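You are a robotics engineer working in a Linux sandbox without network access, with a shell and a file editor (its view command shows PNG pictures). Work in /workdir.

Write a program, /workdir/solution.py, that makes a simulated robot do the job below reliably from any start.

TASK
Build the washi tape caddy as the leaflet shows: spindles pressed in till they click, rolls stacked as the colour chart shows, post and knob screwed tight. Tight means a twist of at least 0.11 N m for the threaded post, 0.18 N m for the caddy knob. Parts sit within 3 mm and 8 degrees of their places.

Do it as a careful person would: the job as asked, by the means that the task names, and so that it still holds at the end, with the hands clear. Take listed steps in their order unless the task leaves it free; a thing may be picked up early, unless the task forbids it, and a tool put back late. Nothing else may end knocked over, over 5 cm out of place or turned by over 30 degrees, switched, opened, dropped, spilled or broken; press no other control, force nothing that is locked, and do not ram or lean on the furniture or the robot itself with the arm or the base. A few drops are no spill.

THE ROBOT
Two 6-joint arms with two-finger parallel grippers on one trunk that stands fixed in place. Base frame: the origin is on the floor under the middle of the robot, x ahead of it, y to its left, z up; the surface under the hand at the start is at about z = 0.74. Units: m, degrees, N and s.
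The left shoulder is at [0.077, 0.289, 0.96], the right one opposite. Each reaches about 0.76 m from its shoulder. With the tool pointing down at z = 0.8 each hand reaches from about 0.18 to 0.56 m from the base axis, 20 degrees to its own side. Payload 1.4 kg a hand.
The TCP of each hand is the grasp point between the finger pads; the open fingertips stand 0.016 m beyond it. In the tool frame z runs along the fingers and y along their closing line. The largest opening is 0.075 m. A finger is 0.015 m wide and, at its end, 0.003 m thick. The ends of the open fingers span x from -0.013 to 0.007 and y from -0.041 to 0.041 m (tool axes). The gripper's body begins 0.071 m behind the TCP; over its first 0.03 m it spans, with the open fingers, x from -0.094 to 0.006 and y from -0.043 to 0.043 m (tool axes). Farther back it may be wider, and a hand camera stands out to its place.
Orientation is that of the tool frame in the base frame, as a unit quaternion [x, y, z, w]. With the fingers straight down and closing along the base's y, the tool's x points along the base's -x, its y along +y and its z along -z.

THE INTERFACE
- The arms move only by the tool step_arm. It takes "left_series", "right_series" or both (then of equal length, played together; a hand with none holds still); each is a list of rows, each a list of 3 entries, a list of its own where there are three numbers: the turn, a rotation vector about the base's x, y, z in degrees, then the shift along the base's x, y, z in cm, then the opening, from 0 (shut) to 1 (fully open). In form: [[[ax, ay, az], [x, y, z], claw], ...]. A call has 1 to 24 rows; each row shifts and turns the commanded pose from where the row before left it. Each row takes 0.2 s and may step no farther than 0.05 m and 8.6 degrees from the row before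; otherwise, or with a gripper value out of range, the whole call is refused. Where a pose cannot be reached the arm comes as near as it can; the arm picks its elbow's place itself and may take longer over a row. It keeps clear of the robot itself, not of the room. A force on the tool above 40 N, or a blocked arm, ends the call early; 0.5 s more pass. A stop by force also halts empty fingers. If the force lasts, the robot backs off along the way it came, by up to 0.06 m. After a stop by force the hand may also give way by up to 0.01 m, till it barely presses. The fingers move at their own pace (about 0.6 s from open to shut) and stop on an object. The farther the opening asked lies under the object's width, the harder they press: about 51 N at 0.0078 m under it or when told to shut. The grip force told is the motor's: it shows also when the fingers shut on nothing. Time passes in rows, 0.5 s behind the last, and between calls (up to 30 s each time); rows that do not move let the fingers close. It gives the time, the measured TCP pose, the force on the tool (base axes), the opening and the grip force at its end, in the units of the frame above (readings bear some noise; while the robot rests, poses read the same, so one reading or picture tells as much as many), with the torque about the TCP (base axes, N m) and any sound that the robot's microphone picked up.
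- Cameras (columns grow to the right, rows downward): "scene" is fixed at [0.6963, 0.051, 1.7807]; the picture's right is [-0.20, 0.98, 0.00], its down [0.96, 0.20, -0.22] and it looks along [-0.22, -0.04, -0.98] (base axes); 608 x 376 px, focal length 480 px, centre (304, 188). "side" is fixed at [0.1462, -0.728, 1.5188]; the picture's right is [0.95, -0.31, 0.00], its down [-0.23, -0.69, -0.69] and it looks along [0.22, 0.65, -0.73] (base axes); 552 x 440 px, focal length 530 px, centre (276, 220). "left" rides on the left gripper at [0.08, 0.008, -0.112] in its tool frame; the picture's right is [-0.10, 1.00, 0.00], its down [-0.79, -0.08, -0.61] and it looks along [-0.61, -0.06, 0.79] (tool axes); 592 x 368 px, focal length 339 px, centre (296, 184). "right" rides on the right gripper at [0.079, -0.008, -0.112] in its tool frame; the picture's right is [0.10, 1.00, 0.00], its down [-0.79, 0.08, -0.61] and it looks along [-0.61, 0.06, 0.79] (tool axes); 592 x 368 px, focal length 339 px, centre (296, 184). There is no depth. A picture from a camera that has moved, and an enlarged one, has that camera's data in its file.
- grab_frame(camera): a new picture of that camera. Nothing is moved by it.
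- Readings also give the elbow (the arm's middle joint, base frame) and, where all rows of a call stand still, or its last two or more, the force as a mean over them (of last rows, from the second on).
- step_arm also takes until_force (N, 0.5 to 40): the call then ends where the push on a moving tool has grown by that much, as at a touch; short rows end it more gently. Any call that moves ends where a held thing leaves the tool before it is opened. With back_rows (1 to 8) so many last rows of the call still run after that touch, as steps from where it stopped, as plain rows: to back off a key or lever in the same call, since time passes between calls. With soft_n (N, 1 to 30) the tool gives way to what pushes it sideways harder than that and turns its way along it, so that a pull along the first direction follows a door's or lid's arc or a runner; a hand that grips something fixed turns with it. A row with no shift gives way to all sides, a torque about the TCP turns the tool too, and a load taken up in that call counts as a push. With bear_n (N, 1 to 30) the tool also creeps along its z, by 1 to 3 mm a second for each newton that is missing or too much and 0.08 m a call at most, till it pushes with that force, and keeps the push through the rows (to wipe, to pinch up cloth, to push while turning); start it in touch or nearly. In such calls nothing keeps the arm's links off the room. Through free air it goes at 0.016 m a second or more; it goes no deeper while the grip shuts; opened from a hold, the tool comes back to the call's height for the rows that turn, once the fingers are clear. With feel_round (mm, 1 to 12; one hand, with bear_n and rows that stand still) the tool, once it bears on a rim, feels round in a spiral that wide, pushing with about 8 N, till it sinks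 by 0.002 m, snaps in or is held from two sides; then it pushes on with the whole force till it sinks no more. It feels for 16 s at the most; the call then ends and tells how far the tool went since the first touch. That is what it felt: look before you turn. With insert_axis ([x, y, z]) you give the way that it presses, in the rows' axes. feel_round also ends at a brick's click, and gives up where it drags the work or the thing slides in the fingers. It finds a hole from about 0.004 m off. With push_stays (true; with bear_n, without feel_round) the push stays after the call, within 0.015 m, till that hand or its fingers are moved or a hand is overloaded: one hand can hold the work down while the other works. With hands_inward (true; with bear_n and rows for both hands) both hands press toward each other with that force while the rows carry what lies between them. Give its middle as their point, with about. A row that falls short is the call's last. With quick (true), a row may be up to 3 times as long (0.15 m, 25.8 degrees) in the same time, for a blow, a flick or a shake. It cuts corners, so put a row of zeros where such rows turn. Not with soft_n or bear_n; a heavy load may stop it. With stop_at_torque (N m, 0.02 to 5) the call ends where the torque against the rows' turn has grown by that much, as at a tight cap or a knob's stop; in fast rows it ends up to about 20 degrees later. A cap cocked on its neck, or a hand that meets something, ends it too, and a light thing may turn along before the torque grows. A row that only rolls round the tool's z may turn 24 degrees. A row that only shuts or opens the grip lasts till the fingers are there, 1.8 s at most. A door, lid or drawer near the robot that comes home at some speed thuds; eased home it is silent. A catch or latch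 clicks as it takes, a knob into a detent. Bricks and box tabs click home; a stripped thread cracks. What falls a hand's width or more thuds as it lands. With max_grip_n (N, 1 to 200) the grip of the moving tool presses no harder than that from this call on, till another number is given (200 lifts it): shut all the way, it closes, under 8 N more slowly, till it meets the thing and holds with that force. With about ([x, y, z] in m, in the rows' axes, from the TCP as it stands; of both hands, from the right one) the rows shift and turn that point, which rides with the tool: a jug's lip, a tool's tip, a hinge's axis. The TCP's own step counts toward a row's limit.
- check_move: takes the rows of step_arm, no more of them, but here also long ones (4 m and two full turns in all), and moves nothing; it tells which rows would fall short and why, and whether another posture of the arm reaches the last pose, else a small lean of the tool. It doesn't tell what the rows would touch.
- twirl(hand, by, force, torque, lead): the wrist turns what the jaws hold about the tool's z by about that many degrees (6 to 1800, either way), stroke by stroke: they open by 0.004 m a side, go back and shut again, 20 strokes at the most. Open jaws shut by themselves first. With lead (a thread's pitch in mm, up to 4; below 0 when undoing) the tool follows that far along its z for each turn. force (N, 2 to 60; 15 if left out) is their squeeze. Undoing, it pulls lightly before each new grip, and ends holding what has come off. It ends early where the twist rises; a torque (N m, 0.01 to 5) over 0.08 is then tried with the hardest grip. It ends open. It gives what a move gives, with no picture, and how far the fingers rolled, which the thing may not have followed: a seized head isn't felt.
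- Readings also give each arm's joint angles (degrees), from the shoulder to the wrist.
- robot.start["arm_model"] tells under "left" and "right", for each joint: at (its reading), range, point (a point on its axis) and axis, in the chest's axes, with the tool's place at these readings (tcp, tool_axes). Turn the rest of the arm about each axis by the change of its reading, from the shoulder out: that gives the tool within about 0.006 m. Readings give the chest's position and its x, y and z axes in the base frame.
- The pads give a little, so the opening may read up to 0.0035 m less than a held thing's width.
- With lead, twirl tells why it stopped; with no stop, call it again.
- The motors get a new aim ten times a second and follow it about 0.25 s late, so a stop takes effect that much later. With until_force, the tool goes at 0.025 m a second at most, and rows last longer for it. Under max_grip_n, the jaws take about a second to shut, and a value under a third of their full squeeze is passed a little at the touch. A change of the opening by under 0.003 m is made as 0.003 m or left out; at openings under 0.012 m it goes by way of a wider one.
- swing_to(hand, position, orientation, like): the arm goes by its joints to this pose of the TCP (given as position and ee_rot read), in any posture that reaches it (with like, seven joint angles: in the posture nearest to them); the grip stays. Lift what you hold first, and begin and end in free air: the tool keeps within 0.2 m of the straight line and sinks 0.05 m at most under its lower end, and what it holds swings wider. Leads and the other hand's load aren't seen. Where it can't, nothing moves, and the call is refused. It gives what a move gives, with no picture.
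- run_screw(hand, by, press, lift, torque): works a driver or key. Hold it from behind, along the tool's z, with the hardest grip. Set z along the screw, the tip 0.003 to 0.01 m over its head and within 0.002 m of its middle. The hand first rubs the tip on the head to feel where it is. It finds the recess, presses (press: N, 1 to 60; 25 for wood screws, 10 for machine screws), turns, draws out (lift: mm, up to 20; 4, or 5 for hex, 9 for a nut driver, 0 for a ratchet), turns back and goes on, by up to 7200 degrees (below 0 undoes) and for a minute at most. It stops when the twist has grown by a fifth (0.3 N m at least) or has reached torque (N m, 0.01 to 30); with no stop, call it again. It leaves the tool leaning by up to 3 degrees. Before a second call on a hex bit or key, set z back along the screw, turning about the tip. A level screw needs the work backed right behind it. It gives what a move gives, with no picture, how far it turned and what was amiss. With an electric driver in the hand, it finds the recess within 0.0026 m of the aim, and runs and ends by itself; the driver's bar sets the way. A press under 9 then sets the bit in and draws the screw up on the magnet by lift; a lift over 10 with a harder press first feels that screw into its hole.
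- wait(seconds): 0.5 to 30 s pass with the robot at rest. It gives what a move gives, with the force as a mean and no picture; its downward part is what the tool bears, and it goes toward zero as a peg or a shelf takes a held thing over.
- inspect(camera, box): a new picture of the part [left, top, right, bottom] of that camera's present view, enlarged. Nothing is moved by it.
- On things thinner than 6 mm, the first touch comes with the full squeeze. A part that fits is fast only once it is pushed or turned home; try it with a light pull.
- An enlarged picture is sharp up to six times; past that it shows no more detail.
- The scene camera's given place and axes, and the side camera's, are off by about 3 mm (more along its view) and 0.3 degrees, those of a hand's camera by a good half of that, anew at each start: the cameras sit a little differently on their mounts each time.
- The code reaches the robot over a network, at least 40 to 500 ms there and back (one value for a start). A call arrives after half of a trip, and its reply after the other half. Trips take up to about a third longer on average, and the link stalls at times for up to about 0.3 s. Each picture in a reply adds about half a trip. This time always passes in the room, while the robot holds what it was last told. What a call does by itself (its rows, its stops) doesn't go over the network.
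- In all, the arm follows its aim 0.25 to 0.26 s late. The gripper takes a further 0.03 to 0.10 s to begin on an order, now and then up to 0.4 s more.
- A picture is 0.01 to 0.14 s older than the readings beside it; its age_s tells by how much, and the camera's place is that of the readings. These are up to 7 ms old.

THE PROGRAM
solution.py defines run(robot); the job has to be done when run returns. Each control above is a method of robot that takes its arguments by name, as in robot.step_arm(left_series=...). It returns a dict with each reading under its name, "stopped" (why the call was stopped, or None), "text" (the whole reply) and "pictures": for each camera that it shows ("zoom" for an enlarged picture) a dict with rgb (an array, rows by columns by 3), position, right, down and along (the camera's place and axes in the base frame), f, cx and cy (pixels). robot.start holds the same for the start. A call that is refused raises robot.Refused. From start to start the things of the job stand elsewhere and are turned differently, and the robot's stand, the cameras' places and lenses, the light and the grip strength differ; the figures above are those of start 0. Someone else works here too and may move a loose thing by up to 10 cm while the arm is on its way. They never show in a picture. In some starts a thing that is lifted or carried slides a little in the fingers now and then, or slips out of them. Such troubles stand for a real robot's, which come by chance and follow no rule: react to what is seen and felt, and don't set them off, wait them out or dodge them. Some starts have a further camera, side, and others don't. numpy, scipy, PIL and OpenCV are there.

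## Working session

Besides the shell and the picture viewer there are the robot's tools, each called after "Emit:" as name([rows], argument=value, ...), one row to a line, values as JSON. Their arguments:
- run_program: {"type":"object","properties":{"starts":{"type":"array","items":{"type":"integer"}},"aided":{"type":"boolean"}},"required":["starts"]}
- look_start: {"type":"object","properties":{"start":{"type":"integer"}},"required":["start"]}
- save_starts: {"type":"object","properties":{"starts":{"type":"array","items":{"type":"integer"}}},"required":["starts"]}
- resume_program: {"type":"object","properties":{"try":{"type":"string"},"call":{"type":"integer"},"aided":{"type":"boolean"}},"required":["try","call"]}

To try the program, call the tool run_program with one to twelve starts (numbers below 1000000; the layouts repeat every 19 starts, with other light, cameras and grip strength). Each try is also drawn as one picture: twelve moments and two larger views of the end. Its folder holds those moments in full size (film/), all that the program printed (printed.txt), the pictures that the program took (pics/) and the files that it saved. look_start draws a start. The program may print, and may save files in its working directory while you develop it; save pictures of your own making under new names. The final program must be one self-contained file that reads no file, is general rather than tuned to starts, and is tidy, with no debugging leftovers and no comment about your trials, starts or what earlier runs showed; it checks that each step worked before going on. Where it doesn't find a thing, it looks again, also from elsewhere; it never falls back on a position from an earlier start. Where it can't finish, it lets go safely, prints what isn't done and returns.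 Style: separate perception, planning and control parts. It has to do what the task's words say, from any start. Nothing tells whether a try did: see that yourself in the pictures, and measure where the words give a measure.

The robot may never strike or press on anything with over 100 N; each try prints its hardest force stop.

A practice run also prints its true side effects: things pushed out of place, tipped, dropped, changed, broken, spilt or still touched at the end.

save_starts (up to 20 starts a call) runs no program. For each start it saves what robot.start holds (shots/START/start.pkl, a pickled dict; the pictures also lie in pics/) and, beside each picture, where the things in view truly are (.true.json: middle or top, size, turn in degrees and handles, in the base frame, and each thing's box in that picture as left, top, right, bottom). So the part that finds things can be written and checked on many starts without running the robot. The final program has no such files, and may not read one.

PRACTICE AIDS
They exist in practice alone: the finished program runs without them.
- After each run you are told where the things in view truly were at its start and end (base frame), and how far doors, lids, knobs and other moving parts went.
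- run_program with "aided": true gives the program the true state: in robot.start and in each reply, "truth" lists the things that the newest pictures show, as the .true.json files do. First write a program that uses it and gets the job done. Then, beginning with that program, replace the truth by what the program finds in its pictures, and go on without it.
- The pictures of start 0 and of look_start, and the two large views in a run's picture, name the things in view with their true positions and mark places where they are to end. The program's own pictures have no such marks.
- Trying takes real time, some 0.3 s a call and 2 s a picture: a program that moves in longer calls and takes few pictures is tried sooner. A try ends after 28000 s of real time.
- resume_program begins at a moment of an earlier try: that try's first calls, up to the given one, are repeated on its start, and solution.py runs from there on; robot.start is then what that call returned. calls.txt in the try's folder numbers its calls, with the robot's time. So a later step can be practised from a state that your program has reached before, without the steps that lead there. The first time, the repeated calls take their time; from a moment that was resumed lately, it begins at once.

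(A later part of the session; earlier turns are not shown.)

```bash
cd /workdir && cat src/50_plan.py src/25_linkage.py
```

```text
# ======================================================================================
# PLANNING
# ======================================================================================

class Step:
    """One step of the leaflet: a part and its seat on the base.

    On its way down the part has to find a peg or a hole at each of the entries. They, and the
    height clear at which it is free of everything, are in MM above the seat.
    """

    HOVER = 20 * MM
    PLAY = {POST: 1.2 * MM, SPINDLE: 1.2 * MM, ROLL: 4.5 * MM, PLATE: 1.6 * MM, KNOB: 1.2 * MM}

    def __init__(self, name, shape, seat, entries, clear=None, colour=None):
        self.name, self.shape, self.seat, self.colour = name, shape, frame(seat), colour
        self.entries, self.clear = np.array(entries) * MM, (clear or entries[0]) * MM
        self.lift, self.play = self.clear + self.HOVER, self.PLAY[shape]
        self.part, self.fastened, self.failures = None, False, []


def leaflet_steps(chart):
    sockets = {stack: heading(angle) * SOCKET_RADIUS for stack, angle in SOCKETS.items()}
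    steps = [Step("post", POST, np.zeros(3), [9.5])]
    steps += [Step(f"{stack} spindle", SPINDLE, socket, [10]) for stack, socket in sockets.items()]
    steps += [Step(f"{colour} roll", ROLL, socket + Z * level * ROLL_HEIGHT, [66 - 15 * level], 74 - 15 * level, colour)
              for stack, socket in sockets.items() for level, colour in enumerate(chart[stack])]
    return steps + [Step("plate", PLATE, Z * POST_HEIGHT, [16, 8]),
                    Step("knob", KNOB, Z * (POST_HEIGHT + PLATE.thickness), [8])]


def room(balls, obstacles):
    """The least gap between the things about and each set of balls (x, y, z, radius).

    The surfaces that parts rest on count as a little farther: fingertips have to go near them.
    """
    flat = balls.reshape(-1, 4)
    gaps = np.minimum(flat[:, 2] - flat[:, 3] - TABLE_HEIGHT + 2 * MM, 0.03)
    for part in obstacles:
        near = np.flatnonzero(((flat[:, :3] - part.middle) ** 2).sum(1) < (part.shape.extent + 0.03 + flat[:, 3]) ** 2)
        if len(near):
            allowance = 2 * MM * (part.shape in (MAT, CHART, BASE)) - 6 * MM * (part.shape in (BENCH, LEAFLET))
            gaps[near] = np.minimum(gaps[near], part.gap(flat[near, :3]) - flat[near, 3] + allowance)
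    return gaps.reshape(balls.shape[:-1]).min(-1)


def placed(poses, balls):
    """Balls in the tool's frame, at each of the tool's poses."""
    points = balls[:, :3] @ np.swapaxes(poses[..., :3, :3], -1, -2) + poses[..., None, :3, 3]
    return np.concatenate([points, np.broadcast_to(balls[:, 3:], points.shape[:-1] + (1,))], -1)


def raised(poses, height):
    return shifted(poses, Z * height)


def spins(angles):
    """Turns about z, as poses."""
    return np.array([frame(rotation=turn(Z * angle)) for angle in angles])


class Grasps:
    """The ways to hold a shape, as poses of the tool in the shape's frame.

    Each may be turned about the shape's axis by any of the turns, which changes nothing
    for the shape.
    """

    def __init__(self, shape, width, squeeze, points, pad, leans, floor=-100, turns=36, slides=(0,), push=0):
        """points: (x, z, cost) on the shape, which meet the fingers at the tool's z = pad; all in MM.

        The fingertips stay above the height floor of the shape. It may be let go short of its
        seat by any of the slides, and at its seat the hand must be able to press with push (N).
        """
        self.width, self.squeeze, self.push, self.screws = width * MM, squeeze, push, shape in (POST, KNOB)
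        self.turns, self.slides = spins(np.arange(turns) * 2 * np.pi / turns), np.array(slides) * MM
        tips = np.array([(-7, 0, 16), (5.5, 0, 16)]) * MM
        holds, costs = [], []
        for (x, z, cost), lean in itertools.product(points, leans):
            hold = frame(np.array([x, 0, z]) * MM, tool_turn(0, lean * DEG)) @ frame(np.array([1, 0, -pad]) * MM)
            hold = raised(hold, max(floor * MM - apply(hold, tips)[:, 2].min(), 0))
            if (shape.gap(apply(hold, Gripper.BULK[:, :3])) - Gripper.BULK[:, 3]).min() > 0:
                holds.append(frame(rotation=turn(Z * np.pi * (x < 0))) @ hold)
                costs.append(cost + abs(lean) / 100 + 0.6 * (push > 0 and abs(lean) > 50))
        self.holds, self.costs = np.array(holds), np.array(costs)


ALL_ROUND = [*range(-135, -44, 10), *range(0, 76, 5), *range(85, 136, 10)]
GRASPS = {
    ROLL: Grasps(ROLL, 40, 15, [(0, 9, 0), (0, 12.5, 0.6)], 9, range(-30, 56, 5), floor=2, slides=(0, 14, 28)),
    SPINDLE: Grasps(SPINDLE, 23, 45, [(0, 44, 0), (0, 54, 0.3), (0, 33, 0.1), (0, 22, 0.6)], 9, ALL_ROUND, push=22),
    POST: Grasps(POST, 20, 45, [(0, 48, 0), (0, 34, 0.4)], 10, ALL_ROUND, push=10),
    KNOB: Grasps(KNOB, 32, 45, [(0, 22, 0)], 7, ALL_ROUND, push=10),
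    PLATE: Grasps(PLATE, 32, 30, [(32, 4, 0), (-32, 4, 0), (43, 4, 0.4), (-43, 4, 0.4)], 10, range(-30, 56, 5),
                  floor=-2.5, turns=3),
}


class Stances:
    """The poses from which one arm can hold a part where it is, and what each costs."""

    LEAST_SLACK, LEAST_ROOM, EASY = 2.5 * DEG, 3 * MM, 2.5

    def __init__(self, calibration, part, obstacles, lift, margin, holds=None, turns=None, push=0):
        """The hand comes down by lift, its fingers open by margin on each side of the part."""
        grasps = GRASPS[part.shape]
        holds, turns = grasps.holds if holds is None else holds, grasps.turns if turns is None else turns
        self.poses = part.pose @ turns[None] @ holds[:, None]
        self.costs, self.surcharges = np.full(self.poses.shape[:2], np.inf), np.zeros(len(holds))
        usable = np.flatnonzero((abs(self.poses[..., 2, 1]) < 0.45) & (self.poses[..., 2, 2] < -0.2))
        poses = self.poses.reshape(-1, 4, 4)[usable]
        lifted = shifted(poses, Z * (lift - turns[usable % len(turns), 2:3, 3]))
        postures = [calibration.joints(poses), calibration.joints(lifted)]
        if push:
            postures.append(postures[0] + calibration.linkage.wind_up(postures[0], push))
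        slack = np.min([calibration.slack(joints) for joints in postures], axis=0)
        usable, poses, slack = (values[slack > self.LEAST_SLACK] for values in (usable, poses, slack))
        if len(usable):
            obstacles = [other for other in obstacles if length(other.middle - part.middle) < 0.27 + other.shape.extent]
            gaps = room(placed(poses, Gripper.balls(grasps.width + 2 * margin)), obstacles)
            cramped = np.minimum(1.5 * np.exp(-(gaps - self.LEAST_ROOM) / (2.5 * MM)), 100)
            self.costs.flat[usable] = cramped + 3 * np.exp(-slack / (6 * DEG)) + (poses[:, 2, 1] / 0.3) ** 2
            self.costs += turns[:, 2, 3] / (10 * MM)

    @property
    def best(self):
        """For each hold, the cost of its best turn."""
        return self.costs.min(1) + self.surcharges

    def pose(self, hold):
        return self.poses[hold, self.costs[hold].argmin()]


class Transfer:
    """How one hand takes a part on: the tool's pose at the part, and what it all costs.

    stop is a pose on the mat where the part has to be laid down first, or None.
    """

    def __init__(self, hand, pick, cost, stop=None):
        self.hand, self.pick, self.cost, self.stop = hand, pick, cost, stop


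class Planner:
    """Chooses hands, grasps and ways among the things of a scene."""

    PICK_LIFT, PICK_MARGIN, PLACE_MARGIN = 45 * MM, 6 * MM, 3 * MM
    FAIR_COST, RELAY_COST, WORST_COST = 5.0, 1.5, 40.0
    SIDE_LIMIT = 0.63

    def __init__(self, scene, calibrations):
        self.scene, self.calibrations = scene, calibrations
        self.fixtures, self.lookouts, self.idlers = [ROBOT_BENCH], {}, {}

    @property
    def base(self):
        return self.scene.the(BASE).pose

    def take_stock(self):
        """Notes what stays on the table for good, and where each arm waits while the other works."""
        self.fixtures = [ROBOT_BENCH, leaflet_behind(self.scene.the(MAT))]
        self.fixtures += [Part(POST_PIN, post.pose) for post in self.scene.all(POST)]
        self.fixtures += [Part(PLATE_RISER, plate.pose) for plate in self.scene.all(PLATE)]
        for hand, other in zip(HANDS, HANDS[::-1]):
            linkage = self.calibrations[hand].linkage
            self.lookouts[hand] = joints = self.lookout(hand, self.base[:3, 3] + Z * 0.04)
            balls = np.r_[linkage.balls(joints), placed(linkage.tool(joints), Gripper.balls(0.05)[::3])]
            self.idlers[other] = Part(Cluster(balls + [0, 0, 0, 0.04]), np.eye(4))

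    def obstacles(self, *but):
        return [part for part in self.scene.parts if part not in but] + self.fixtures

    # ---- Grasps

    def picks(self, hand, part, pose, holds=None):
        """The stances for taking a part up from a pose, or for laying it down there."""
        return Stances(self.calibrations[hand], part.at(pose), self.obstacles(part) + [self.idlers[hand]],
                       self.PICK_LIFT, self.PICK_MARGIN, holds)

    def places(self, hand, part, step, holds=None):
        """The stances for putting a part on its seat."""
        grasps = GRASPS[part.shape]
        releases = np.concatenate([raised(grasps.turns, slide) for slide in grasps.slides
                                   if slide == 0 or slide < step.entries[-1] - 7 * MM])
        stances = Stances(self.calibrations[hand], part.at(self.base @ step.seat), self.obstacles(part), step.lift,
                          self.PLACE_MARGIN, holds, releases, grasps.push)
        if grasps.screws:
            stances.surcharges = np.maximum(30 / ((stances.costs < Stances.EASY).sum(1) + 0.5) - 2, 0)
        return stances

    def hold_costs(self, hand, step):
        """What each hold costs in itself; more if it is like one that has failed again at this step."""
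        grasps = GRASPS[step.shape]
        leans = np.arccos(-grasps.holds[:, 2, 2])
        return grasps.costs + sum(2.5 * (abs(leans - np.arccos(-hold[2, 2])) < 12 * DEG) + 0.5
                                  for failed, hold in step.failures[1:] if failed == hand)

    def choose(self, parts, step):
        """The part that is easiest to bring to the step's seat, and its next move."""
        for relay in (False, True):
            part, transfer = min(((part, self.transfer(part, step, relay)) for part in parts), key=lambda pair: pair[1].cost)
            if transfer.cost < self.FAIR_COST:
                break
        return part, transfer

    def transfer(self, part, step, relay):
        """The next move of a part: to its seat, or with relay to a place from which it can get there."""
        costs = {hand: self.hold_costs(hand, step) for hand in HANDS}
        picks = {hand: self.picks(hand, part, part.pose) for hand in HANDS}
        places = {hand: self.places(hand, part, step) for hand in HANDS}

        def cheapest(first, second):
            totals = {hand: first[hand].best + second[hand].best + costs[hand] for hand in HANDS}
            hand = min(HANDS, key=lambda hand: totals[hand].min())
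            return Transfer(hand, first[hand].pose(totals[hand].argmin()), totals[hand].min())

        direct = best = cheapest(picks, places)
        least = sum(min((ends[hand].best + costs[hand]).min() for hand in HANDS) for ends in (picks, places))
        for stop in self.stops(part) if relay else ():
            between = {hand: self.picks(hand, part, stop) for hand in HANDS}
            there, onward = cheapest(picks, between), cheapest(between, places)
            cost = max(there.cost, onward.cost) + self.RELAY_COST
            if cost < best.cost and onward.cost < max(self.FAIR_COST, direct.cost / 2):
                best = Transfer(there.hand, there.pick, cost, stop)
            if best.cost < max(self.FAIR_COST, least):
                break
        return best

    def regrip(self, part, step):
        """How to take hold of a part that stands on its seat but isn't home."""
        places = {hand: self.places(hand, part, step) for hand in HANDS}
        totals = {hand: places[hand].best + self.hold_costs(hand, step) for hand in HANDS}
        hand = min(HANDS, key=lambda hand: totals[hand].min())
        pick = places[hand].pose(totals[hand].argmin())
        hold = GRASPS[part.shape].holds[totals[hand].argmin()]
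        return Transfer(hand, shifted(pick, part.pose[:3, 3] - (pick @ inverse(hold))[:3, 3]), totals[hand].min())

    def stroke(self, hand, part, hold):
        """The tool's poses for turning a part clockwise, as far as the arm can follow; hold is in its frame."""
        angles = np.arange(120, -121, -4) * DEG
        stances = Stances(self.calibrations[hand], part, self.obstacles(part), 12 * MM, self.PICK_MARGIN,
                          hold[None], spins(angles), GRASPS[part.shape].push)
        middle = len(angles) // 2
        limit = max(Stances.EASY, stances.costs[0, middle] + 0.5)
        blocked = np.r_[-1, np.flatnonzero(stances.costs[0] > limit), len(angles)]
        poses = stances.poses[0, blocked[blocked < middle].max() + 1:blocked[blocked > middle].min()]
        spare = max(len(poses) - 42, 0) // 2
        return poses[spare:len(poses) - spare]

    def stops(self, part):
        """Poses in which a part may be set down on the mat, the roomiest first."""
        mat, shape = self.scene.the(MAT), part.shape
        others = [other for other in self.obstacles(part) if other.shape not in (MAT, CHART)]
        spots = np.array([(x, y, mat.pose[2, 3] + 8 * MM)
                          for x in np.arange(0.27, 0.6, 0.015) for y in np.arange(-0.3, 0.301, 0.015)])
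        gaps = np.min([other.gap(spots) for other in others], axis=0)
        rim = np.min(MAT.size[:2] / 2 - abs(apply(inverse(mat.pose), spots)[:, :2]), axis=1)
        merits = np.minimum(gaps - shape.extent, 0.03) - 0.1 * np.linalg.norm(spots[:, :2] - [0.4, 0], axis=1)
        merits[(gaps < 0.6 * shape.extent + 8 * MM) | (rim < 0.5 * shape.extent + 6 * MM)] = -np.inf
        lying = shape is SPINDLE or (shape is POST and part.axis[2] < 0.5)
        for _ in range(10):
            spot = spots[merits.argmax()]
            if np.isfinite(merits.max()):
                ways = (90, 12) if lying else (0, 4, 120) if shape is PLATE else (0,)
                for pose in resting_poses(shape, *ways):
                    pose = shifted(pose, np.r_[spot[:2], mat.pose[2, 3] - TopView.LEVEL])
                    skin = apply(pose, shape.skin(6 * MM))
                    if min(other.gap(skin).min() for other in others) > 8 * MM:
                        yield pose
            merits[np.linalg.norm(spots - spot, axis=1) < 0.05] = -np.inf

    # ---- Ways

    def way_out(self, hand, pose, height):
        """Where open fingers go to leave an upright part: upwards, and backwards if the arm is too short."""
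        calibration, back = self.calibrations[hand], np.cross(Z, pose[:3, 1])
        back *= np.sign(back @ (calibration.linkage.origin - pose[:3, 3]))
        poses = np.array([shifted(pose, height * (up * Z + share * back))
                          for up in (1, 0.6) for share in (0, 0.25, 0.5, 0.8)])
        return poses[np.minimum(calibration.slack(calibration.joints(poses)), Stances.LEAST_SLACK).argmax()]

    def route(self, hand, start, goal, balls, obstacles):
        """Joint readings from start to goal: straight where there is room, else in an arch."""
        calibration, share = self.calibrations[hand], np.linspace(0, 1, 81)[:, None]
        linkage, routes = calibration.linkage, []
        low = np.minimum(linkage.LOWEST + 3 * DEG, np.minimum(start, goal))
        high = np.maximum(linkage.HIGHEST - 3 * DEG, np.maximum(start, goal))
        arches = [(rise, way) for rise in (6, 12, 19, 28, 40)
                  for way in ((0, -1, 0, 0.5, 0, 0), (0, -1.6, 1, 0.5, 0, 0), (0, 0, -1.6, 0.8, 0, 0))]
        for rise, way in [(0, np.zeros(6)), *arches]:
            eased = share * share * (3 - 2 * share)
            joints = start + eased * (goal - start) + np.sin(np.pi * share).clip(0) ** 0.8 * rise * DEG * np.array(way)
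            joints = np.clip(joints, low, high)
            angles = joints[::2] + calibration.offsets
            poses = calibration.stand @ linkage.tool(angles)
            gaps = np.min([room(placed(poses, balls), obstacles), room(linkage.balls(angles), obstacles),
                           self.SIDE_LIMIT - abs(poses[:, 1, 3]), linkage.camera_gap(joints[::2]) + 22 * MM], axis=0)
            gone = np.r_[0, np.cumsum(np.linalg.norm(np.diff(poses[:, :3, 3], axis=0), axis=1))]
            needed = np.minimum(np.minimum(gaps[0] + 0.25 * gone, gaps[-1] + 0.25 * (gone[-1] - gone)), 27 * MM) - 2 * MM
            routes.append(((gaps - needed).min(), joints))
            if routes[-1][0] >= 0:
                break
        return max(routes, key=lambda route: route[0])[1]

    # ---- Places to look from

    def parking(self, hand):
        """Joint readings at which the arm is out of the scene camera's way."""
        linkage = self.calibrations[hand].linkage
        yaw = 95 * DEG * np.sign(linkage.origin[1])
        return linkage.joints(frame(np.r_[(linkage.origin + 0.17 * heading(yaw))[:2], 1.0], tool_turn(yaw, 0)))

    def lookout(self, hand, target):
        """Joint readings at which the hand's camera watches a place from the arm's own side."""
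        calibration = self.calibrations[hand]
        side, poses = np.sign(calibration.linkage.origin[1]), []
        for x, z in itertools.product(np.arange(0.2, 0.52, 0.03), (1.0, 1.04)):
            eye = np.array([x, side * np.clip(side * target[1] + 0.48, 0.44, 0.55), z])
            sight = target - eye
            lean = angle_between(sight, -Z) - 30 * DEG
            rotation = tool_turn(bearing(sight), lean)
            poses.append(frame(eye - rotation @ calibration.camera[:3, 3], rotation))
        poses = np.array(poses)
        joints = calibration.joints(poses)
        merits = np.minimum(calibration.slack(joints), 12 * DEG) + 0.2 * poses[:, 0, 3]
        return joints[merits.argmax()]

    def overviews(self, hand):
        """Joint readings at which the hand's camera looks down on the table, where it is then, and where it looks."""
        calibration = self.calibrations[hand]
        side = np.sign(calibration.linkage.origin[1])
        grid = itertools.product(np.arange(0.25, self.base[0, 3] + 0.04, 0.05), np.arange(-0.14, 0.43, 0.08), (0.92, 0.96),
                                 np.arange(-150, 151, 30) * DEG, np.arange(-30, 51, 20) * DEG)
        poses = np.array([frame((x, side * y, z), tool_turn(yaw, lean)) for x, y, z, yaw, lean in grid])
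        joints = calibration.linkage.joints(poses)
        eyes, sights = poses[:, :3] @ np.r_[calibration.camera[:3, 3], 1], poses[:, :3, :3] @ [-0.4, 0, 0.92]
        hits = eyes + sights * (self.base[2, 3] - eyes[:, 2:]) / np.minimum(sights[:, 2:], -0.01)
        usable = (calibration.linkage.slack(joints) > 10 * DEG) & (sights[:, 2] < -0.3) & (eyes[:, 0] < self.base[0, 3] + 0.1)
        return joints[usable], eyes[usable], hits[usable]

    def calibration_stances(self, hand, count):
        """Joint readings, as unlike as may be, at which the hand's camera sees the parts from above."""
        joints, _, hits = self.overviews(hand)
        joints = joints[(abs(hits[:, 0] - self.base[0, 3] + 0.05) < 0.15) & (abs(hits[:, 1] - self.base[1, 3]) < 0.3)]
        scaled = joints / [1, 0.7, 0.7, 0.7, 0.8, 1.4]
        chosen = [np.linalg.norm(scaled - scaled.mean(0), axis=1).argmin()]
        while len(chosen) < count:
            chosen.append(np.linalg.norm(scaled[:, None] - scaled[chosen], axis=2).min(1).argmax())
        return joints[chosen]

    def search_stance(self, hand, target):
        """Joint readings at which the hand's camera looks at a place on the table as steeply as may be."""
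        joints, eyes, hits = self.overviews(hand)
        misses = np.linalg.norm((hits - target)[:, :2], axis=1) + 0.3 * np.linalg.norm((eyes - target)[:, :2], axis=1)
        return joints[(misses + 0.02 * abs(joints[:, 5])).argmin()]


def tool_turn(yaw, lean):
    """The tool's rotation with its fingers leaning from straight down towards the bearing yaw."""
    return turn(Z * yaw) @ turn(Y * (np.pi - lean))


class Linkage:
    """One arm. Its joints are yaw, shoulder, elbow, wrist pitch, wrist side and roll."""

    SHOULDER_OUT, UPPER_ARM, FOREARM, WRIST, HAND, SIDESTEP = 0.02, 0.264, 0.2522, 0.074, 0.166, 0.044
    CRANK = 13.75 * DEG
    LOWEST = np.array([-140, -60, 36, -88, -88, -118]) * DEG
    HIGHEST = np.array([140, 115, 175, 88, 88, 118]) * DEG
    STIFFNESS = np.array([350, 340, 250, 17, 11, 10])  # N m per radian
    CAMERA, CAMERA_ROOM = np.array([0.08, 0, -0.112, 1]), 0.09

    def __init__(self, origin):
        self.origin = np.asarray(origin, float)

    def joints(self, poses):
        """The joint angles for tool poses; NaN where the arm is too short."""
        x, z = poses[..., :3, 0], poses[..., :3, 2]
        wrist = poses[..., :3, 3] - self.HAND * z - self.SIDESTEP * x - self.origin
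        yaw = np.arctan2(wrist[..., 1], wrist[..., 0])
        outward = around(yaw)
        side = np.arcsin(np.clip((z * np.cross(Z, outward)).sum(-1), -1, 1))
        pitch = np.arctan2((z * outward).sum(-1), z[..., 2]) % (2 * np.pi)
        out = (wrist * outward).sum(-1) - self.SHOULDER_OUT - self.WRIST * np.sin(pitch)
        up = wrist[..., 2] - self.WRIST * np.cos(pitch)
        a, b = self.UPPER_ARM, self.FOREARM
        cosine = (out ** 2 + up ** 2 - a * a - b * b) / (2 * a * b)
        bend = np.arccos(np.where(abs(cosine) <= 1, cosine, np.nan))
        shoulder = np.arctan2(out, up) - np.arctan2(b * np.sin(bend), a + b * np.cos(bend))
        elbow = bend + self.CRANK
        unrolled = np.cos(pitch)[..., None] * outward - np.sin(pitch)[..., None] * Z
        roll = np.arctan2((x * np.cross(z, unrolled)).sum(-1), (x * unrolled).sum(-1))
        return np.stack([yaw, shoulder, elbow, pitch - shoulder - elbow, side, roll], -1)

    def bones(self, joints):
        """The places of the shoulder, the elbow and the two wrist joints."""
        yaw, shoulder, elbow, pitch = np.moveaxis(joints, -1, 0)[:4]
        outward = around(yaw)
        points = [self.origin + self.SHOULDER_OUT * outward]
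        for size, slope in ((self.UPPER_ARM, shoulder), (self.FOREARM, shoulder + elbow - self.CRANK),
                            (self.WRIST, shoulder + elbow + pitch)):
            points.append(points[-1] + size * (np.sin(slope)[..., None] * outward + np.cos(slope)[..., None] * Z))
        return np.stack(points, -2)

    def balls(self, joints):
        """Balls that outline the links."""
        bones = self.bones(joints)
        points = [bones[..., k, :] + share * (bones[..., k + 1, :] - bones[..., k, :])
                  for k, count in enumerate((6, 6, 2)) for share in np.arange(1, count + 1) / count]
        points = np.stack(points, -2)
        return np.concatenate([points, np.full(points.shape[:-1] + (1,), 0.048)], -1)

    def tool(self, joints):
        """The tool poses at joint angles."""
        outward = around(joints[..., 0])
        pitch, side, roll = joints[..., 1:4].sum(-1, keepdims=True), joints[..., 4:5], joints[..., 5:6]
        z = np.cos(side) * (np.sin(pitch) * outward + np.cos(pitch) * Z) + np.sin(side) * np.cross(Z, outward)
        unrolled = np.cos(pitch) * outward - np.sin(pitch) * Z
        x = np.cos(roll) * unrolled + np.sin(roll) * np.cross(z, unrolled)
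        poses = np.zeros(joints.shape[:-1] + (4, 4))
        position = self.bones(joints)[..., 3, :] + self.HAND * z + self.SIDESTEP * x
        poses[..., :3, :] = np.stack([x, np.cross(z, x), z, position], -1)
        poses[..., 3, 3] = 1
        return poses

    def wind_up(self, joints, push):
        """How far past these angles the soft joints have to aim for the pads to press down with push (N)."""
        nudges = 1e-4 * np.eye(7, 6, -1)
        heights = self.tool(joints[..., None, :] + nudges)[..., 2, :] @ [0, 0, 9 * MM, 1]
        return push * (heights[..., :1] - heights[..., 1:]) / 1e-4 / self.STIFFNESS

    def camera_gap(self, joints):
        """How much nearer to the upper arm the hand's camera may come."""
        shoulder, elbow = np.moveaxis(self.bones(joints), -2, 0)[:2]
        camera, upper = self.tool(joints)[..., :3, :] @ self.CAMERA - shoulder, unit(elbow - shoulder)
        along = np.clip((camera * upper).sum(-1, keepdims=True), 0, self.UPPER_ARM)
        return np.linalg.norm(camera - along * upper, axis=-1) - self.CAMERA_ROOM

    def slack(self, joints):
        """The angle that is left to the nearest limit; below zero past it or out of reach."""
        limits = np.minimum(joints - self.LOWEST, self.HIGHEST - joints).min(-1)
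        return np.nan_to_num(np.minimum(limits, self.camera_gap(joints) / 0.15), nan=-1.0)
```

```bash
cd /workdir && cat src/60_arm.py src/80_job.py x_3.py x_dev.py
```

```text
# ======================================================================================
# CONTROL
# ======================================================================================

class Mishap(Exception):
    """Something went otherwise than planned; the step may be tried anew."""


class Link:
    """The robot, and the last thing that it told."""

    def __init__(self, robot):
        self.robot, self.reply, self.lenses = robot, robot.start, robot.start["pictures"]
        self.clicked = False

    def step_arm(self, **arguments):
        """Plays rows, and tells why they ended early, if they did."""
        try:
            self.reply = self.robot.step_arm(**arguments)
        except self.robot.Refused as refusal:
            return str(refusal)
        self.clicked |= any(sound in str(self.reply.get("heard")) for sound in ("click", "snap"))
        return self.reply["stopped"] or ("out of reach" if "out of reach" in self.reply["text"] else None)

    def picture(self, camera, pose=None, points=None):
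        """A new picture; enlarged round the points, if any are given, for a camera at that pose."""
        if points is not None:
            whole = View(self.lenses[camera], pose)
            pixels = whole.project(points).clip(0, whole.size)
            low, high = pixels.min(0), pixels.max(0)
            size = whole.size * max(((high - low) / whole.size).max(), 1 / 6)
            if size[0] < 0.85 * whole.size[0]:
                return self.enlarged(camera, np.clip((low + high - size) / 2, 0, whole.size - size), size)
        return self.robot.grab_frame(camera=camera)["pictures"][camera]

    def enlarged(self, camera, corner, size):
        box = np.r_[corner, corner + size - 1e-6].tolist()
        return self.robot.inspect(camera=camera, box=box)["pictures"]["zoom"]

    def scene_views(self, region):
        """The scene camera's view of a region of the table, in tiles of about a millimetre a pixel."""
        whole = View(self.lenses["scene"])
        corners = np.array([(x, y, TopView.LEVEL) for x, y in itertools.product(*np.transpose(region))])
        pixels = whole.project(corners).clip(0, whole.size)
        zoom = np.clip(np.ceil(whole.local(corners.mean(0))[2] / whole.focal / (0.9 * MM)), 1, 6)
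        size, low, high = whole.size / zoom, pixels.min(0), pixels.max(0)
        counts = np.clip(np.ceil((high - low) / size - 0.1), 1, zoom).astype(int)
        first = np.clip(np.round((low + high - counts * size) / 2 * zoom) / zoom, 0, whole.size - counts * size)
        return [View(self.enlarged("scene", first + size * index, size)) for index in np.ndindex(*counts)]


class Arm:
    """Moves one arm by true poses.

    drift is the error that its calibration leaves where it now is. The joints are soft: to stand
    at the readings that are wanted they aim beyond them by lag, and farther still to press.
    While it holds a part, grip is that part's pose in the tool's frame.
    """

    PACE, TURN_PACE, MOST_ROWS = 0.045, 8.2 * DEG, 24

    def __init__(self, link, hand):
        self.link, self.hand = link, hand
        shoulder = link.reply["arm_model"][hand]["point"][0]
        self.linkage = Linkage(np.array(link.reply["chest position"]) + [*shoulder[:2], 0])
        self.calibration = Calibration(self.linkage, inverse(self.read) @ View.told_pose(link.lenses[hand]))
        self.drift, self.anchored = np.eye(4), False
        self.wanted, self.aim, self.lag = self.joints, self.joints, np.zeros(6)
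        self.rows, self.asked = [], self.opening
        self.held, self.grip = None, None

    def told(self, name):
        return self.link.reply[f"{self.hand}_{name}"]

    @property
    def read(self):
        return frame(self.told("position"), Rotation.from_quat(self.told("ee_rot")).as_matrix())

    @property
    def joints(self):
        return self.linkage.joints(self.read)

    @property
    def pose(self):
        return self.drift @ self.calibration.true(self.read)

    @property
    def opening(self):
        return self.told("grip_width")

    @property
    def gripper(self):
        return Gripper(self.pose, self.opening)

    @property
    def links(self):
        return Part(Cluster(self.linkage.balls(self.joints + self.calibration.offsets)), self.calibration.stand)

    def spans(self, shape):
        """Whether the fingers stand as they do round that shape."""
        return -4.5 * MM < self.opening - GRASPS[shape].width < 2 * MM

    def joints_at(self, poses):
        joints = self.calibration.joints(inverse(self.drift) @ poses)
        if np.isnan(joints).any():
            raise Mishap(f"the {self.hand} arm is too short")
        return joints

    def look(self, points=None):
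        """A view through the hand's camera, enlarged round the points."""
        picture = self.link.picture(self.hand, self.pose @ self.calibration.camera, points)
        return View(picture, self.pose @ self.calibration.camera)

    def path(self, *goals):
        """Joint readings that go straight from pose to pose."""
        poses = [self.drift @ self.calibration.true(self.linkage.tool(self.wanted))]
        for goal in goals:
            step, last = difference(goal, poses[-1]), poses[-1]
            poses += [stepped(last, share * step) for share in np.linspace(0.2, 1, 5)]
        return self.joints_at(np.array(poses))

    def queue(self, step=np.zeros(6)):
        """Adds a row to those that will be played next; with no step it is a pause."""
        claw = float(np.clip(self.asked / Gripper.FULL_OPENING, 0, 1))
        self.rows.append([(step[:3] / DEG).tolist(), (step[3:] * 100).tolist(), claw])

    def lead(self, joints, pace=PACE, push=0.0, ease=0.25, turn_pace=TURN_PACE):
        """Queues rows along a path of joint readings, slower at its ends, that press down with push (N)."""
        aims = joints + self.lag + self.linkage.wind_up(joints, push)
        aims[:, 3:] = aims[:, 3:].clip(Linkage.LOWEST[3:] + 0.3 * DEG, Linkage.HIGHEST[3:] - 0.3 * DEG)
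        aims = np.r_[[self.aim], aims]
        poses = self.linkage.tool(aims)
        turns = Rotation.from_matrix(poses[1:, :3, :3] @ np.swapaxes(poses[:-1, :3, :3], 1, 2)).magnitude()
        shifts = np.linalg.norm(np.diff(poses[:, :3, 3], axis=0), axis=1)
        effort = np.r_[0, np.cumsum(np.maximum(shifts / pace, turns / turn_pace) + 1e-9)]
        share = np.linspace(0, 1, 2 + int((1 + ease) * effort[-1]))
        share -= ease * np.sin(2 * np.pi * share) / (2 * np.pi)
        poses = self.linkage.tool(np.transpose([np.interp(share * effort[-1], effort, joint) for joint in aims.T]))
        for last, pose in zip(poses, poses[1:]):
            self.queue(difference(pose, last))
        self.wanted, self.aim = joints[-1], aims[-1]

    def play(self, **options):
        """Plays the queued rows, and tells why they ended early, if they did."""
        rows, self.rows, stopped = self.rows, [], None
        while rows and not stopped:
            stopped = self.link.step_arm(**{f"{self.hand}_series": rows[:self.MOST_ROWS]}, **options)
            rows = rows[self.MOST_ROWS:]
        if stopped:
            self.wanted = self.aim = self.joints
        if self.held:
            self.held.pose = self.pose @ self.grip
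        return stopped

    def finish(self, **options):
        """Plays the queued rows to their end."""
        self.queue()
        stopped = self.play(**options)
        if stopped:
            raise Mishap(f"the {self.hand} arm was stopped: {stopped}")
        if self.held and not self.spans(self.held.shape):
            raise Mishap(f"the {self.held.name} has slipped out")

    def follow(self, joints, pace=PACE):
        """Goes along a path of joint readings that ends in free air."""
        self.lead(joints, pace)
        self.finish()
        self.wanted, self.lag = self.joints, self.aim - self.joints

    def move(self, *goals, pace=PACE):
        """Goes straight from pose to pose, and ends in free air."""
        self.follow(self.path(*goals), pace)

    def bear(self, *goals, pace=0.008, push=0.0):
        """Goes straight from pose to pose, and may end in touch."""
        self.lead(self.path(*goals), pace, push)
        self.finish()

    def settle(self, goal, tolerance):
        """Makes up what the soft joints leave a move short of its goal."""
        for _ in range(3):
            miss = difference(goal, self.pose)
            if length(miss[3:]) < tolerance and length(miss[:3]) * 0.05 < tolerance:
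                break
            if miss[5] < -8 * MM:
                raise Mishap(f"the {self.hand} hand has met something")
            self.move(stepped(self.pose, 0.8 * miss))

    def open(self, width):
        self.asked, self.held = width, None
        self.queue()
        self.play()

    def shut(self, squeeze):
        self.asked = 0.0
        self.queue()
        self.finish(max_grip_n=squeeze)


class Job:
    """Goes through the steps of the leaflet, and puts right what goes wrong."""

    ATTEMPTS = 7
    HOME = {POST: 1.0 * MM, SPINDLE: 1.0 * MM, ROLL: 2.5 * MM, PLATE: 2.0 * MM, KNOB: 1.3 * MM}

    def __init__(self, robot):
        self.bench = Workbench(robot)
        self.hands, self.steps = Handling(self.bench), []

    def prepare(self):
        """Finds the parts, reads the chart and calibrates the arms."""
        bench, scene = self.bench, self.bench.scene
        chart = None
        for _ in range(3):
            if chart is None or not scene.all(BASE):
                views = bench.survey(Search.USUAL)
                chart = read_chart(scene, views, bench.own_parts()) if scene.all(CHART) else None
        if not scene.all(BASE):
            raise Mishap("the base is not found")
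        base = scene.the(BASE)
        base.pose = frame(base.pose[:3, 3], turn(Z * wrap(bearing(base.pose[:3, 0]), 120 * DEG)))
        bench.assembly = [base]
        bench.planner.take_stock()
        note("parts", len(scene.parts), chart)
        for arm in bench.arms.values():
            for view, gripper in bench.calibrate(arm):
                if Search.lacks(scene, Search.USUAL):
                    Search.within_sight(scene, view, gripper).run(Search.USUAL)
                if chart is None and scene.all(CHART):
                    chart = read_chart(scene, [view], [gripper])
            note("calibration", len(arm.calibration.sightings), arm.calibration.offsets / DEG, len(scene.parts))
        bench.search_closely(Search.USUAL)
        bench.planner.take_stock()
        if chart is None:
            raise Mishap("the colour chart can't be read")
        self.steps = leaflet_steps(chart)

    def work(self):
        while self.steps:
            step = self.steps[0]
            for attempt in range(self.ATTEMPTS):
                try:
                    note("STEP", step.name, self.bench.link.reply["time"])
                    if attempt:
                        self.recover(step)
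                    self.perform(step)
                    break
                except Mishap as mishap:
                    note("MISHAP", mishap)
                    trouble = mishap
                    step.failures += [self.hands.last_hold] * (self.hands.last_hold is not None)
            else:
                raise trouble
            self.bench.assembly.append(step.part)
            self.steps.pop(0)
            ckpt(self, len(self.bench.assembly) - 1)

    def perform(self, step):
        """Does a step, or what is left of it, and checks that the part is home."""
        bench, hands = self.bench, self.hands
        if step.part is None:
            arm = hands.fetch(step)
            release = hands.present(arm, step)
            hands.engage(arm, step, release)
        else:
            seat = bench.base.pose @ step.seat
            if step.part.pose[2, 3] - seat[2, 3] < self.HOME[step.shape] and (step.fastened or not GRASPS[step.shape].push):
                return
            arm = hands.grasp(step.part, bench.planner.regrip(step.part, step), step.lift + 10 * MM)
            if arm is None:
                raise Mishap(f"the {step.name} has moved")
            release = inverse(bench.base.pose) @ step.part.pose
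            release[:3, 3] = step.seat[:3, 3]
        make_fast = {POST: hands.screw_home, KNOB: hands.screw_home, SPINDLE: hands.press_home}
        make_fast.get(step.shape, hands.slide_home)(arm, step, release)
        step.part.pose = hands.over(step, release, 0)
        if not bench.see_seated(step.part, step, bench.both_views(arm, step.part)) < self.HOME[step.shape]:
            raise Mishap(f"the {step.name} is not seen to be home")

    def empty_hands(self, step):
        """Lets go of what is on its seat, lays down what else is held, and lifts the hands clear."""
        bench = self.bench
        for arm in bench.arms.values():
            arm.rows = []
            if arm.held is None or arm.held is step.part or not arm.spans(arm.held.shape):
                if arm.asked == 0:
                    arm.lead(arm.wanted[None])
                    arm.queue()
                    arm.open(min(max(arm.opening, GRASPS[step.shape].width) + 8 * MM, Gripper.FULL_OPENING))
            rise = bench.base.pose[2, 3] + 0.12 - arm.pose[2, 3]
            if arm.held:
                rise = min(rise + 0.03, 25 * MM)
            if rise > 5 * MM:
                arm.move(bench.planner.way_out(arm.hand, arm.pose, rise), pace=0.012)
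            if arm.held:
                self.hands.set_down(arm, bench.planner.stops(arm.held))

    def recover(self, step):
        """Frees the hands, and finds out anew where the base and the loose parts are."""
        bench, scene = self.bench, self.bench.scene
        self.empty_hands(step)
        scene.parts = [part for part in scene.parts if part in bench.assembly or part is not self.hands.handled]
        bench.find_assembly()
        if step.part and self.on_seat(step):
            return
        loose = [part for part in scene.parts if part not in bench.assembly and part.shape not in (MAT, CHART)]
        scene.parts = [part for part in scene.parts if part not in loose]
        views = bench.survey(Search.USUAL)
        Search.restore(scene, loose)
        wanted = [kind for kind in Search.USUAL + Search.FALLEN if kind[0] is step.shape]
        if self.lacks(step):
            Search(scene, views, bench.own_parts(), phantoms=bench.phantoms).run(wanted)
        if self.lacks(step) and not self.on_seat(step):
            bench.search_closely(wanted)

    def lacks(self, step):
        """Whether fewer parts of the step's kind are known than the steps that are left need."""
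        needed = [other for other in self.steps if (other.shape, other.colour) == (step.shape, step.colour)]
        return len(self.bench.loose(step)) < len(needed)

    def on_seat(self, step):
        """Looks from both sides whether the step's part stands on its seat, and notes it if so."""
        bench = self.bench
        part = Part(step.shape, bench.base.pose @ step.seat, step.colour)
        for arm in bench.arms.values():
            bench.post_lookout(arm)
        views = [bench.watch(arm, [part.at(raised(part.pose, step.entries[0]))]) for arm in bench.arms.values()]
        views = [view for view in views if view]
        if views and np.isfinite(bench.see_seated(part, step, views)):
            bench.scene.parts.append(part)
            step.part = self.hands.handled = part
        else:
            step.part, step.fastened = None, False
        return step.part is not None


def which(robot):
    import glob
    p = np.array(robot.start['pictures']['scene']['position'])
    for f in glob.glob('/workdir/shots/*/start.pkl'):
        if length(np.array(pickle.load(open(f, 'rb'))['pictures']['scene']['position']) - p) < 1e-4: return int(f.split('/')[-2])
    return -1
class Finished(BaseException): pass
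LADDERS = {4: POST, 3: KNOB, 7: KNOB}
_recover = Job.recover
def recover(J, step):
    if LOG.getvalue().count('MISHAP') > 4: raise Finished
    _recover(J, step)
Job.recover = recover
def ladder(H, arm, step, release, arc):
    if LADDERS.get(ID) is not step.shape: return
    bench, grasps = H.bench, GRASPS[step.shape]
    for rep in range(3):
        poses = shifted(arc, H.over(step, release, 1.5 * MM)[:3, 3]); joints = arm.joints_at(poses)
        arm.lead(joints[:1]); arm.asked = 0.0; arm.queue(); arm.lead(joints[:1], 0.015, 18); arm.finish(max_grip_n=60)
        p0 = arm.pose; note('LADDER', rep, arm.opening, arm.told('wrist_force'), arm.told('torque'))
        for k in range(1, min(len(joints), 16)):
            arm.lead(joints[k:k + 1], push=18, ease=0); arm.queue(); stopped = arm.play()
            note('  rolled', 4 * k, dif(arm.pose, p0), stopped, arm.told('wrist_force'), arm.told('torque'), bench.link.reply.get('heard'))
            if stopped: break
        H.turn_back(arm, poses, grasps.width)
        view = bench.watch(bench.other(arm), [step.part], 56 * DEG)
        if view: bench.see_seated(step.part, step, [view])
    arm.move(raised(arm.pose, 0.03))
    raise Finished
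def experiment(robot):
    global ID
    ID = which(robot) if getattr(robot.robot, 'replay', False) is not True else -1
    J = Job(robot); J.prepare(); ckpt(J, 0)
    try: J.work(); J.bench.park()
    except Finished: pass
    finally: print('left', len(J.steps), 't', J.bench.link.reply['time'], [l[:90] for l in LOG.getvalue().split('\n') if 'MISHAP' in l or 'WARN' in l][:8])
# ---------------- dev harness
import pickle, io, traceback, time, os, sys
np.set_printoptions(precision=2, suppress=True, linewidth=200)
SHAPES = {s.name: s for s in (MAT, CHART, BASE, RACK, PLATE, ROLL, POST, SPINDLE, KNOB, BENCH, LEAFLET)}
class Rec:
    def __init__(s, robot, first=0):
        s.robot, s.start, s.Refused, s.log, s.n = robot, robot.start, robot.Refused, [('start', {}, s.pack(robot.start))], first
    def pack(s, r):
        r = dict(r); r['pictures'] = {k: dict(p, rgb=cv2.imencode('.png', np.ascontiguousarray(p['rgb']), [cv2.IMWRITE_PNG_COMPRESSION, 1])[1]) for k, p in (r.get('pictures') or {}).items()}; return r
    def __getattr__(s, name):
        def f(**a):
            s.n += 1; r = getattr(s.robot, name)(**a); s.log.append((name, a, s.pack(r)))
            extra = [l for l in r['text'].split('\n') if not l.startswith(('time', 'left_', 'right_', 'chest', 'left joints', 'right joints'))]
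            if name not in ('grab_frame', 'inspect') and (extra or r['stopped']): LOG.write(f'   [{s.n}] {r["stopped"]} {extra}\n')
            return r
        return f
LOG = io.StringIO(); REC = None
def fmt(w):
    if isinstance(w, Fit): return f'sup={w.support:.2f}/{w.seen} d={dif(w.motion @ frame(apply(inverse(w.motion), w.pivot)), frame(apply(inverse(w.motion), w.pivot)))} sd={np.sqrt(np.diag(w.covariance)) / UN}'
    if isinstance(w, float): return f'{w:.4g}'
    return str(w)
UN = np.r_[[DEG] * 3, [MM] * 3]
def dif(a, b): return difference(a, b) / UN
def note(*words): LOG.write(f'[{REC.n if REC else 0}] ' + ' '.join(map(fmt, words)) + '\n')
class Pk(pickle.Pickler):
    def persistent_id(s, o):
        if isinstance(o, Rec): return 'robot'
        if isinstance(o, Shape) and SHAPES.get(o.name) is o: return o.name
    def reducer_override(s, o):
        if isinstance(o, type) and globals().get(o.__name__) is o and o.__module__ == Pk.__module__: return eval, (f'__import__("builtins").DEVG["{o.__name__}"]',)
        return NotImplemented
class Un(pickle.Unpickler):
    def persistent_load(s, i): return REC if i == 'robot' else SHAPES[i]
import builtins; builtins.DEVG = globals()
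def ckpt(obj, name):
    if getattr(REC.robot, 'replay', False) is not True:
        Pk(open(f'ck_{name}.pkl', 'wb')).dump((REC.n, obj))
    note('CKPT', name, 'cpu', time.process_time())
def load(path):
    REC.n, obj = Un(open(path, 'rb')).load(); return obj
def run(robot):
    global REC
    REC = Rec(robot)
    try: experiment(REC)
    except Exception: print(traceback.format_exc()[-900:])
    finally:
        if getattr(robot, 'replay', False) is not True:
            pickle.dump(REC.log, open('record.pkl', 'wb')); open('notes.txt', 'w').write(LOG.getvalue())
        print('calls', REC.n, 'cpu', round(time.process_time()))
```

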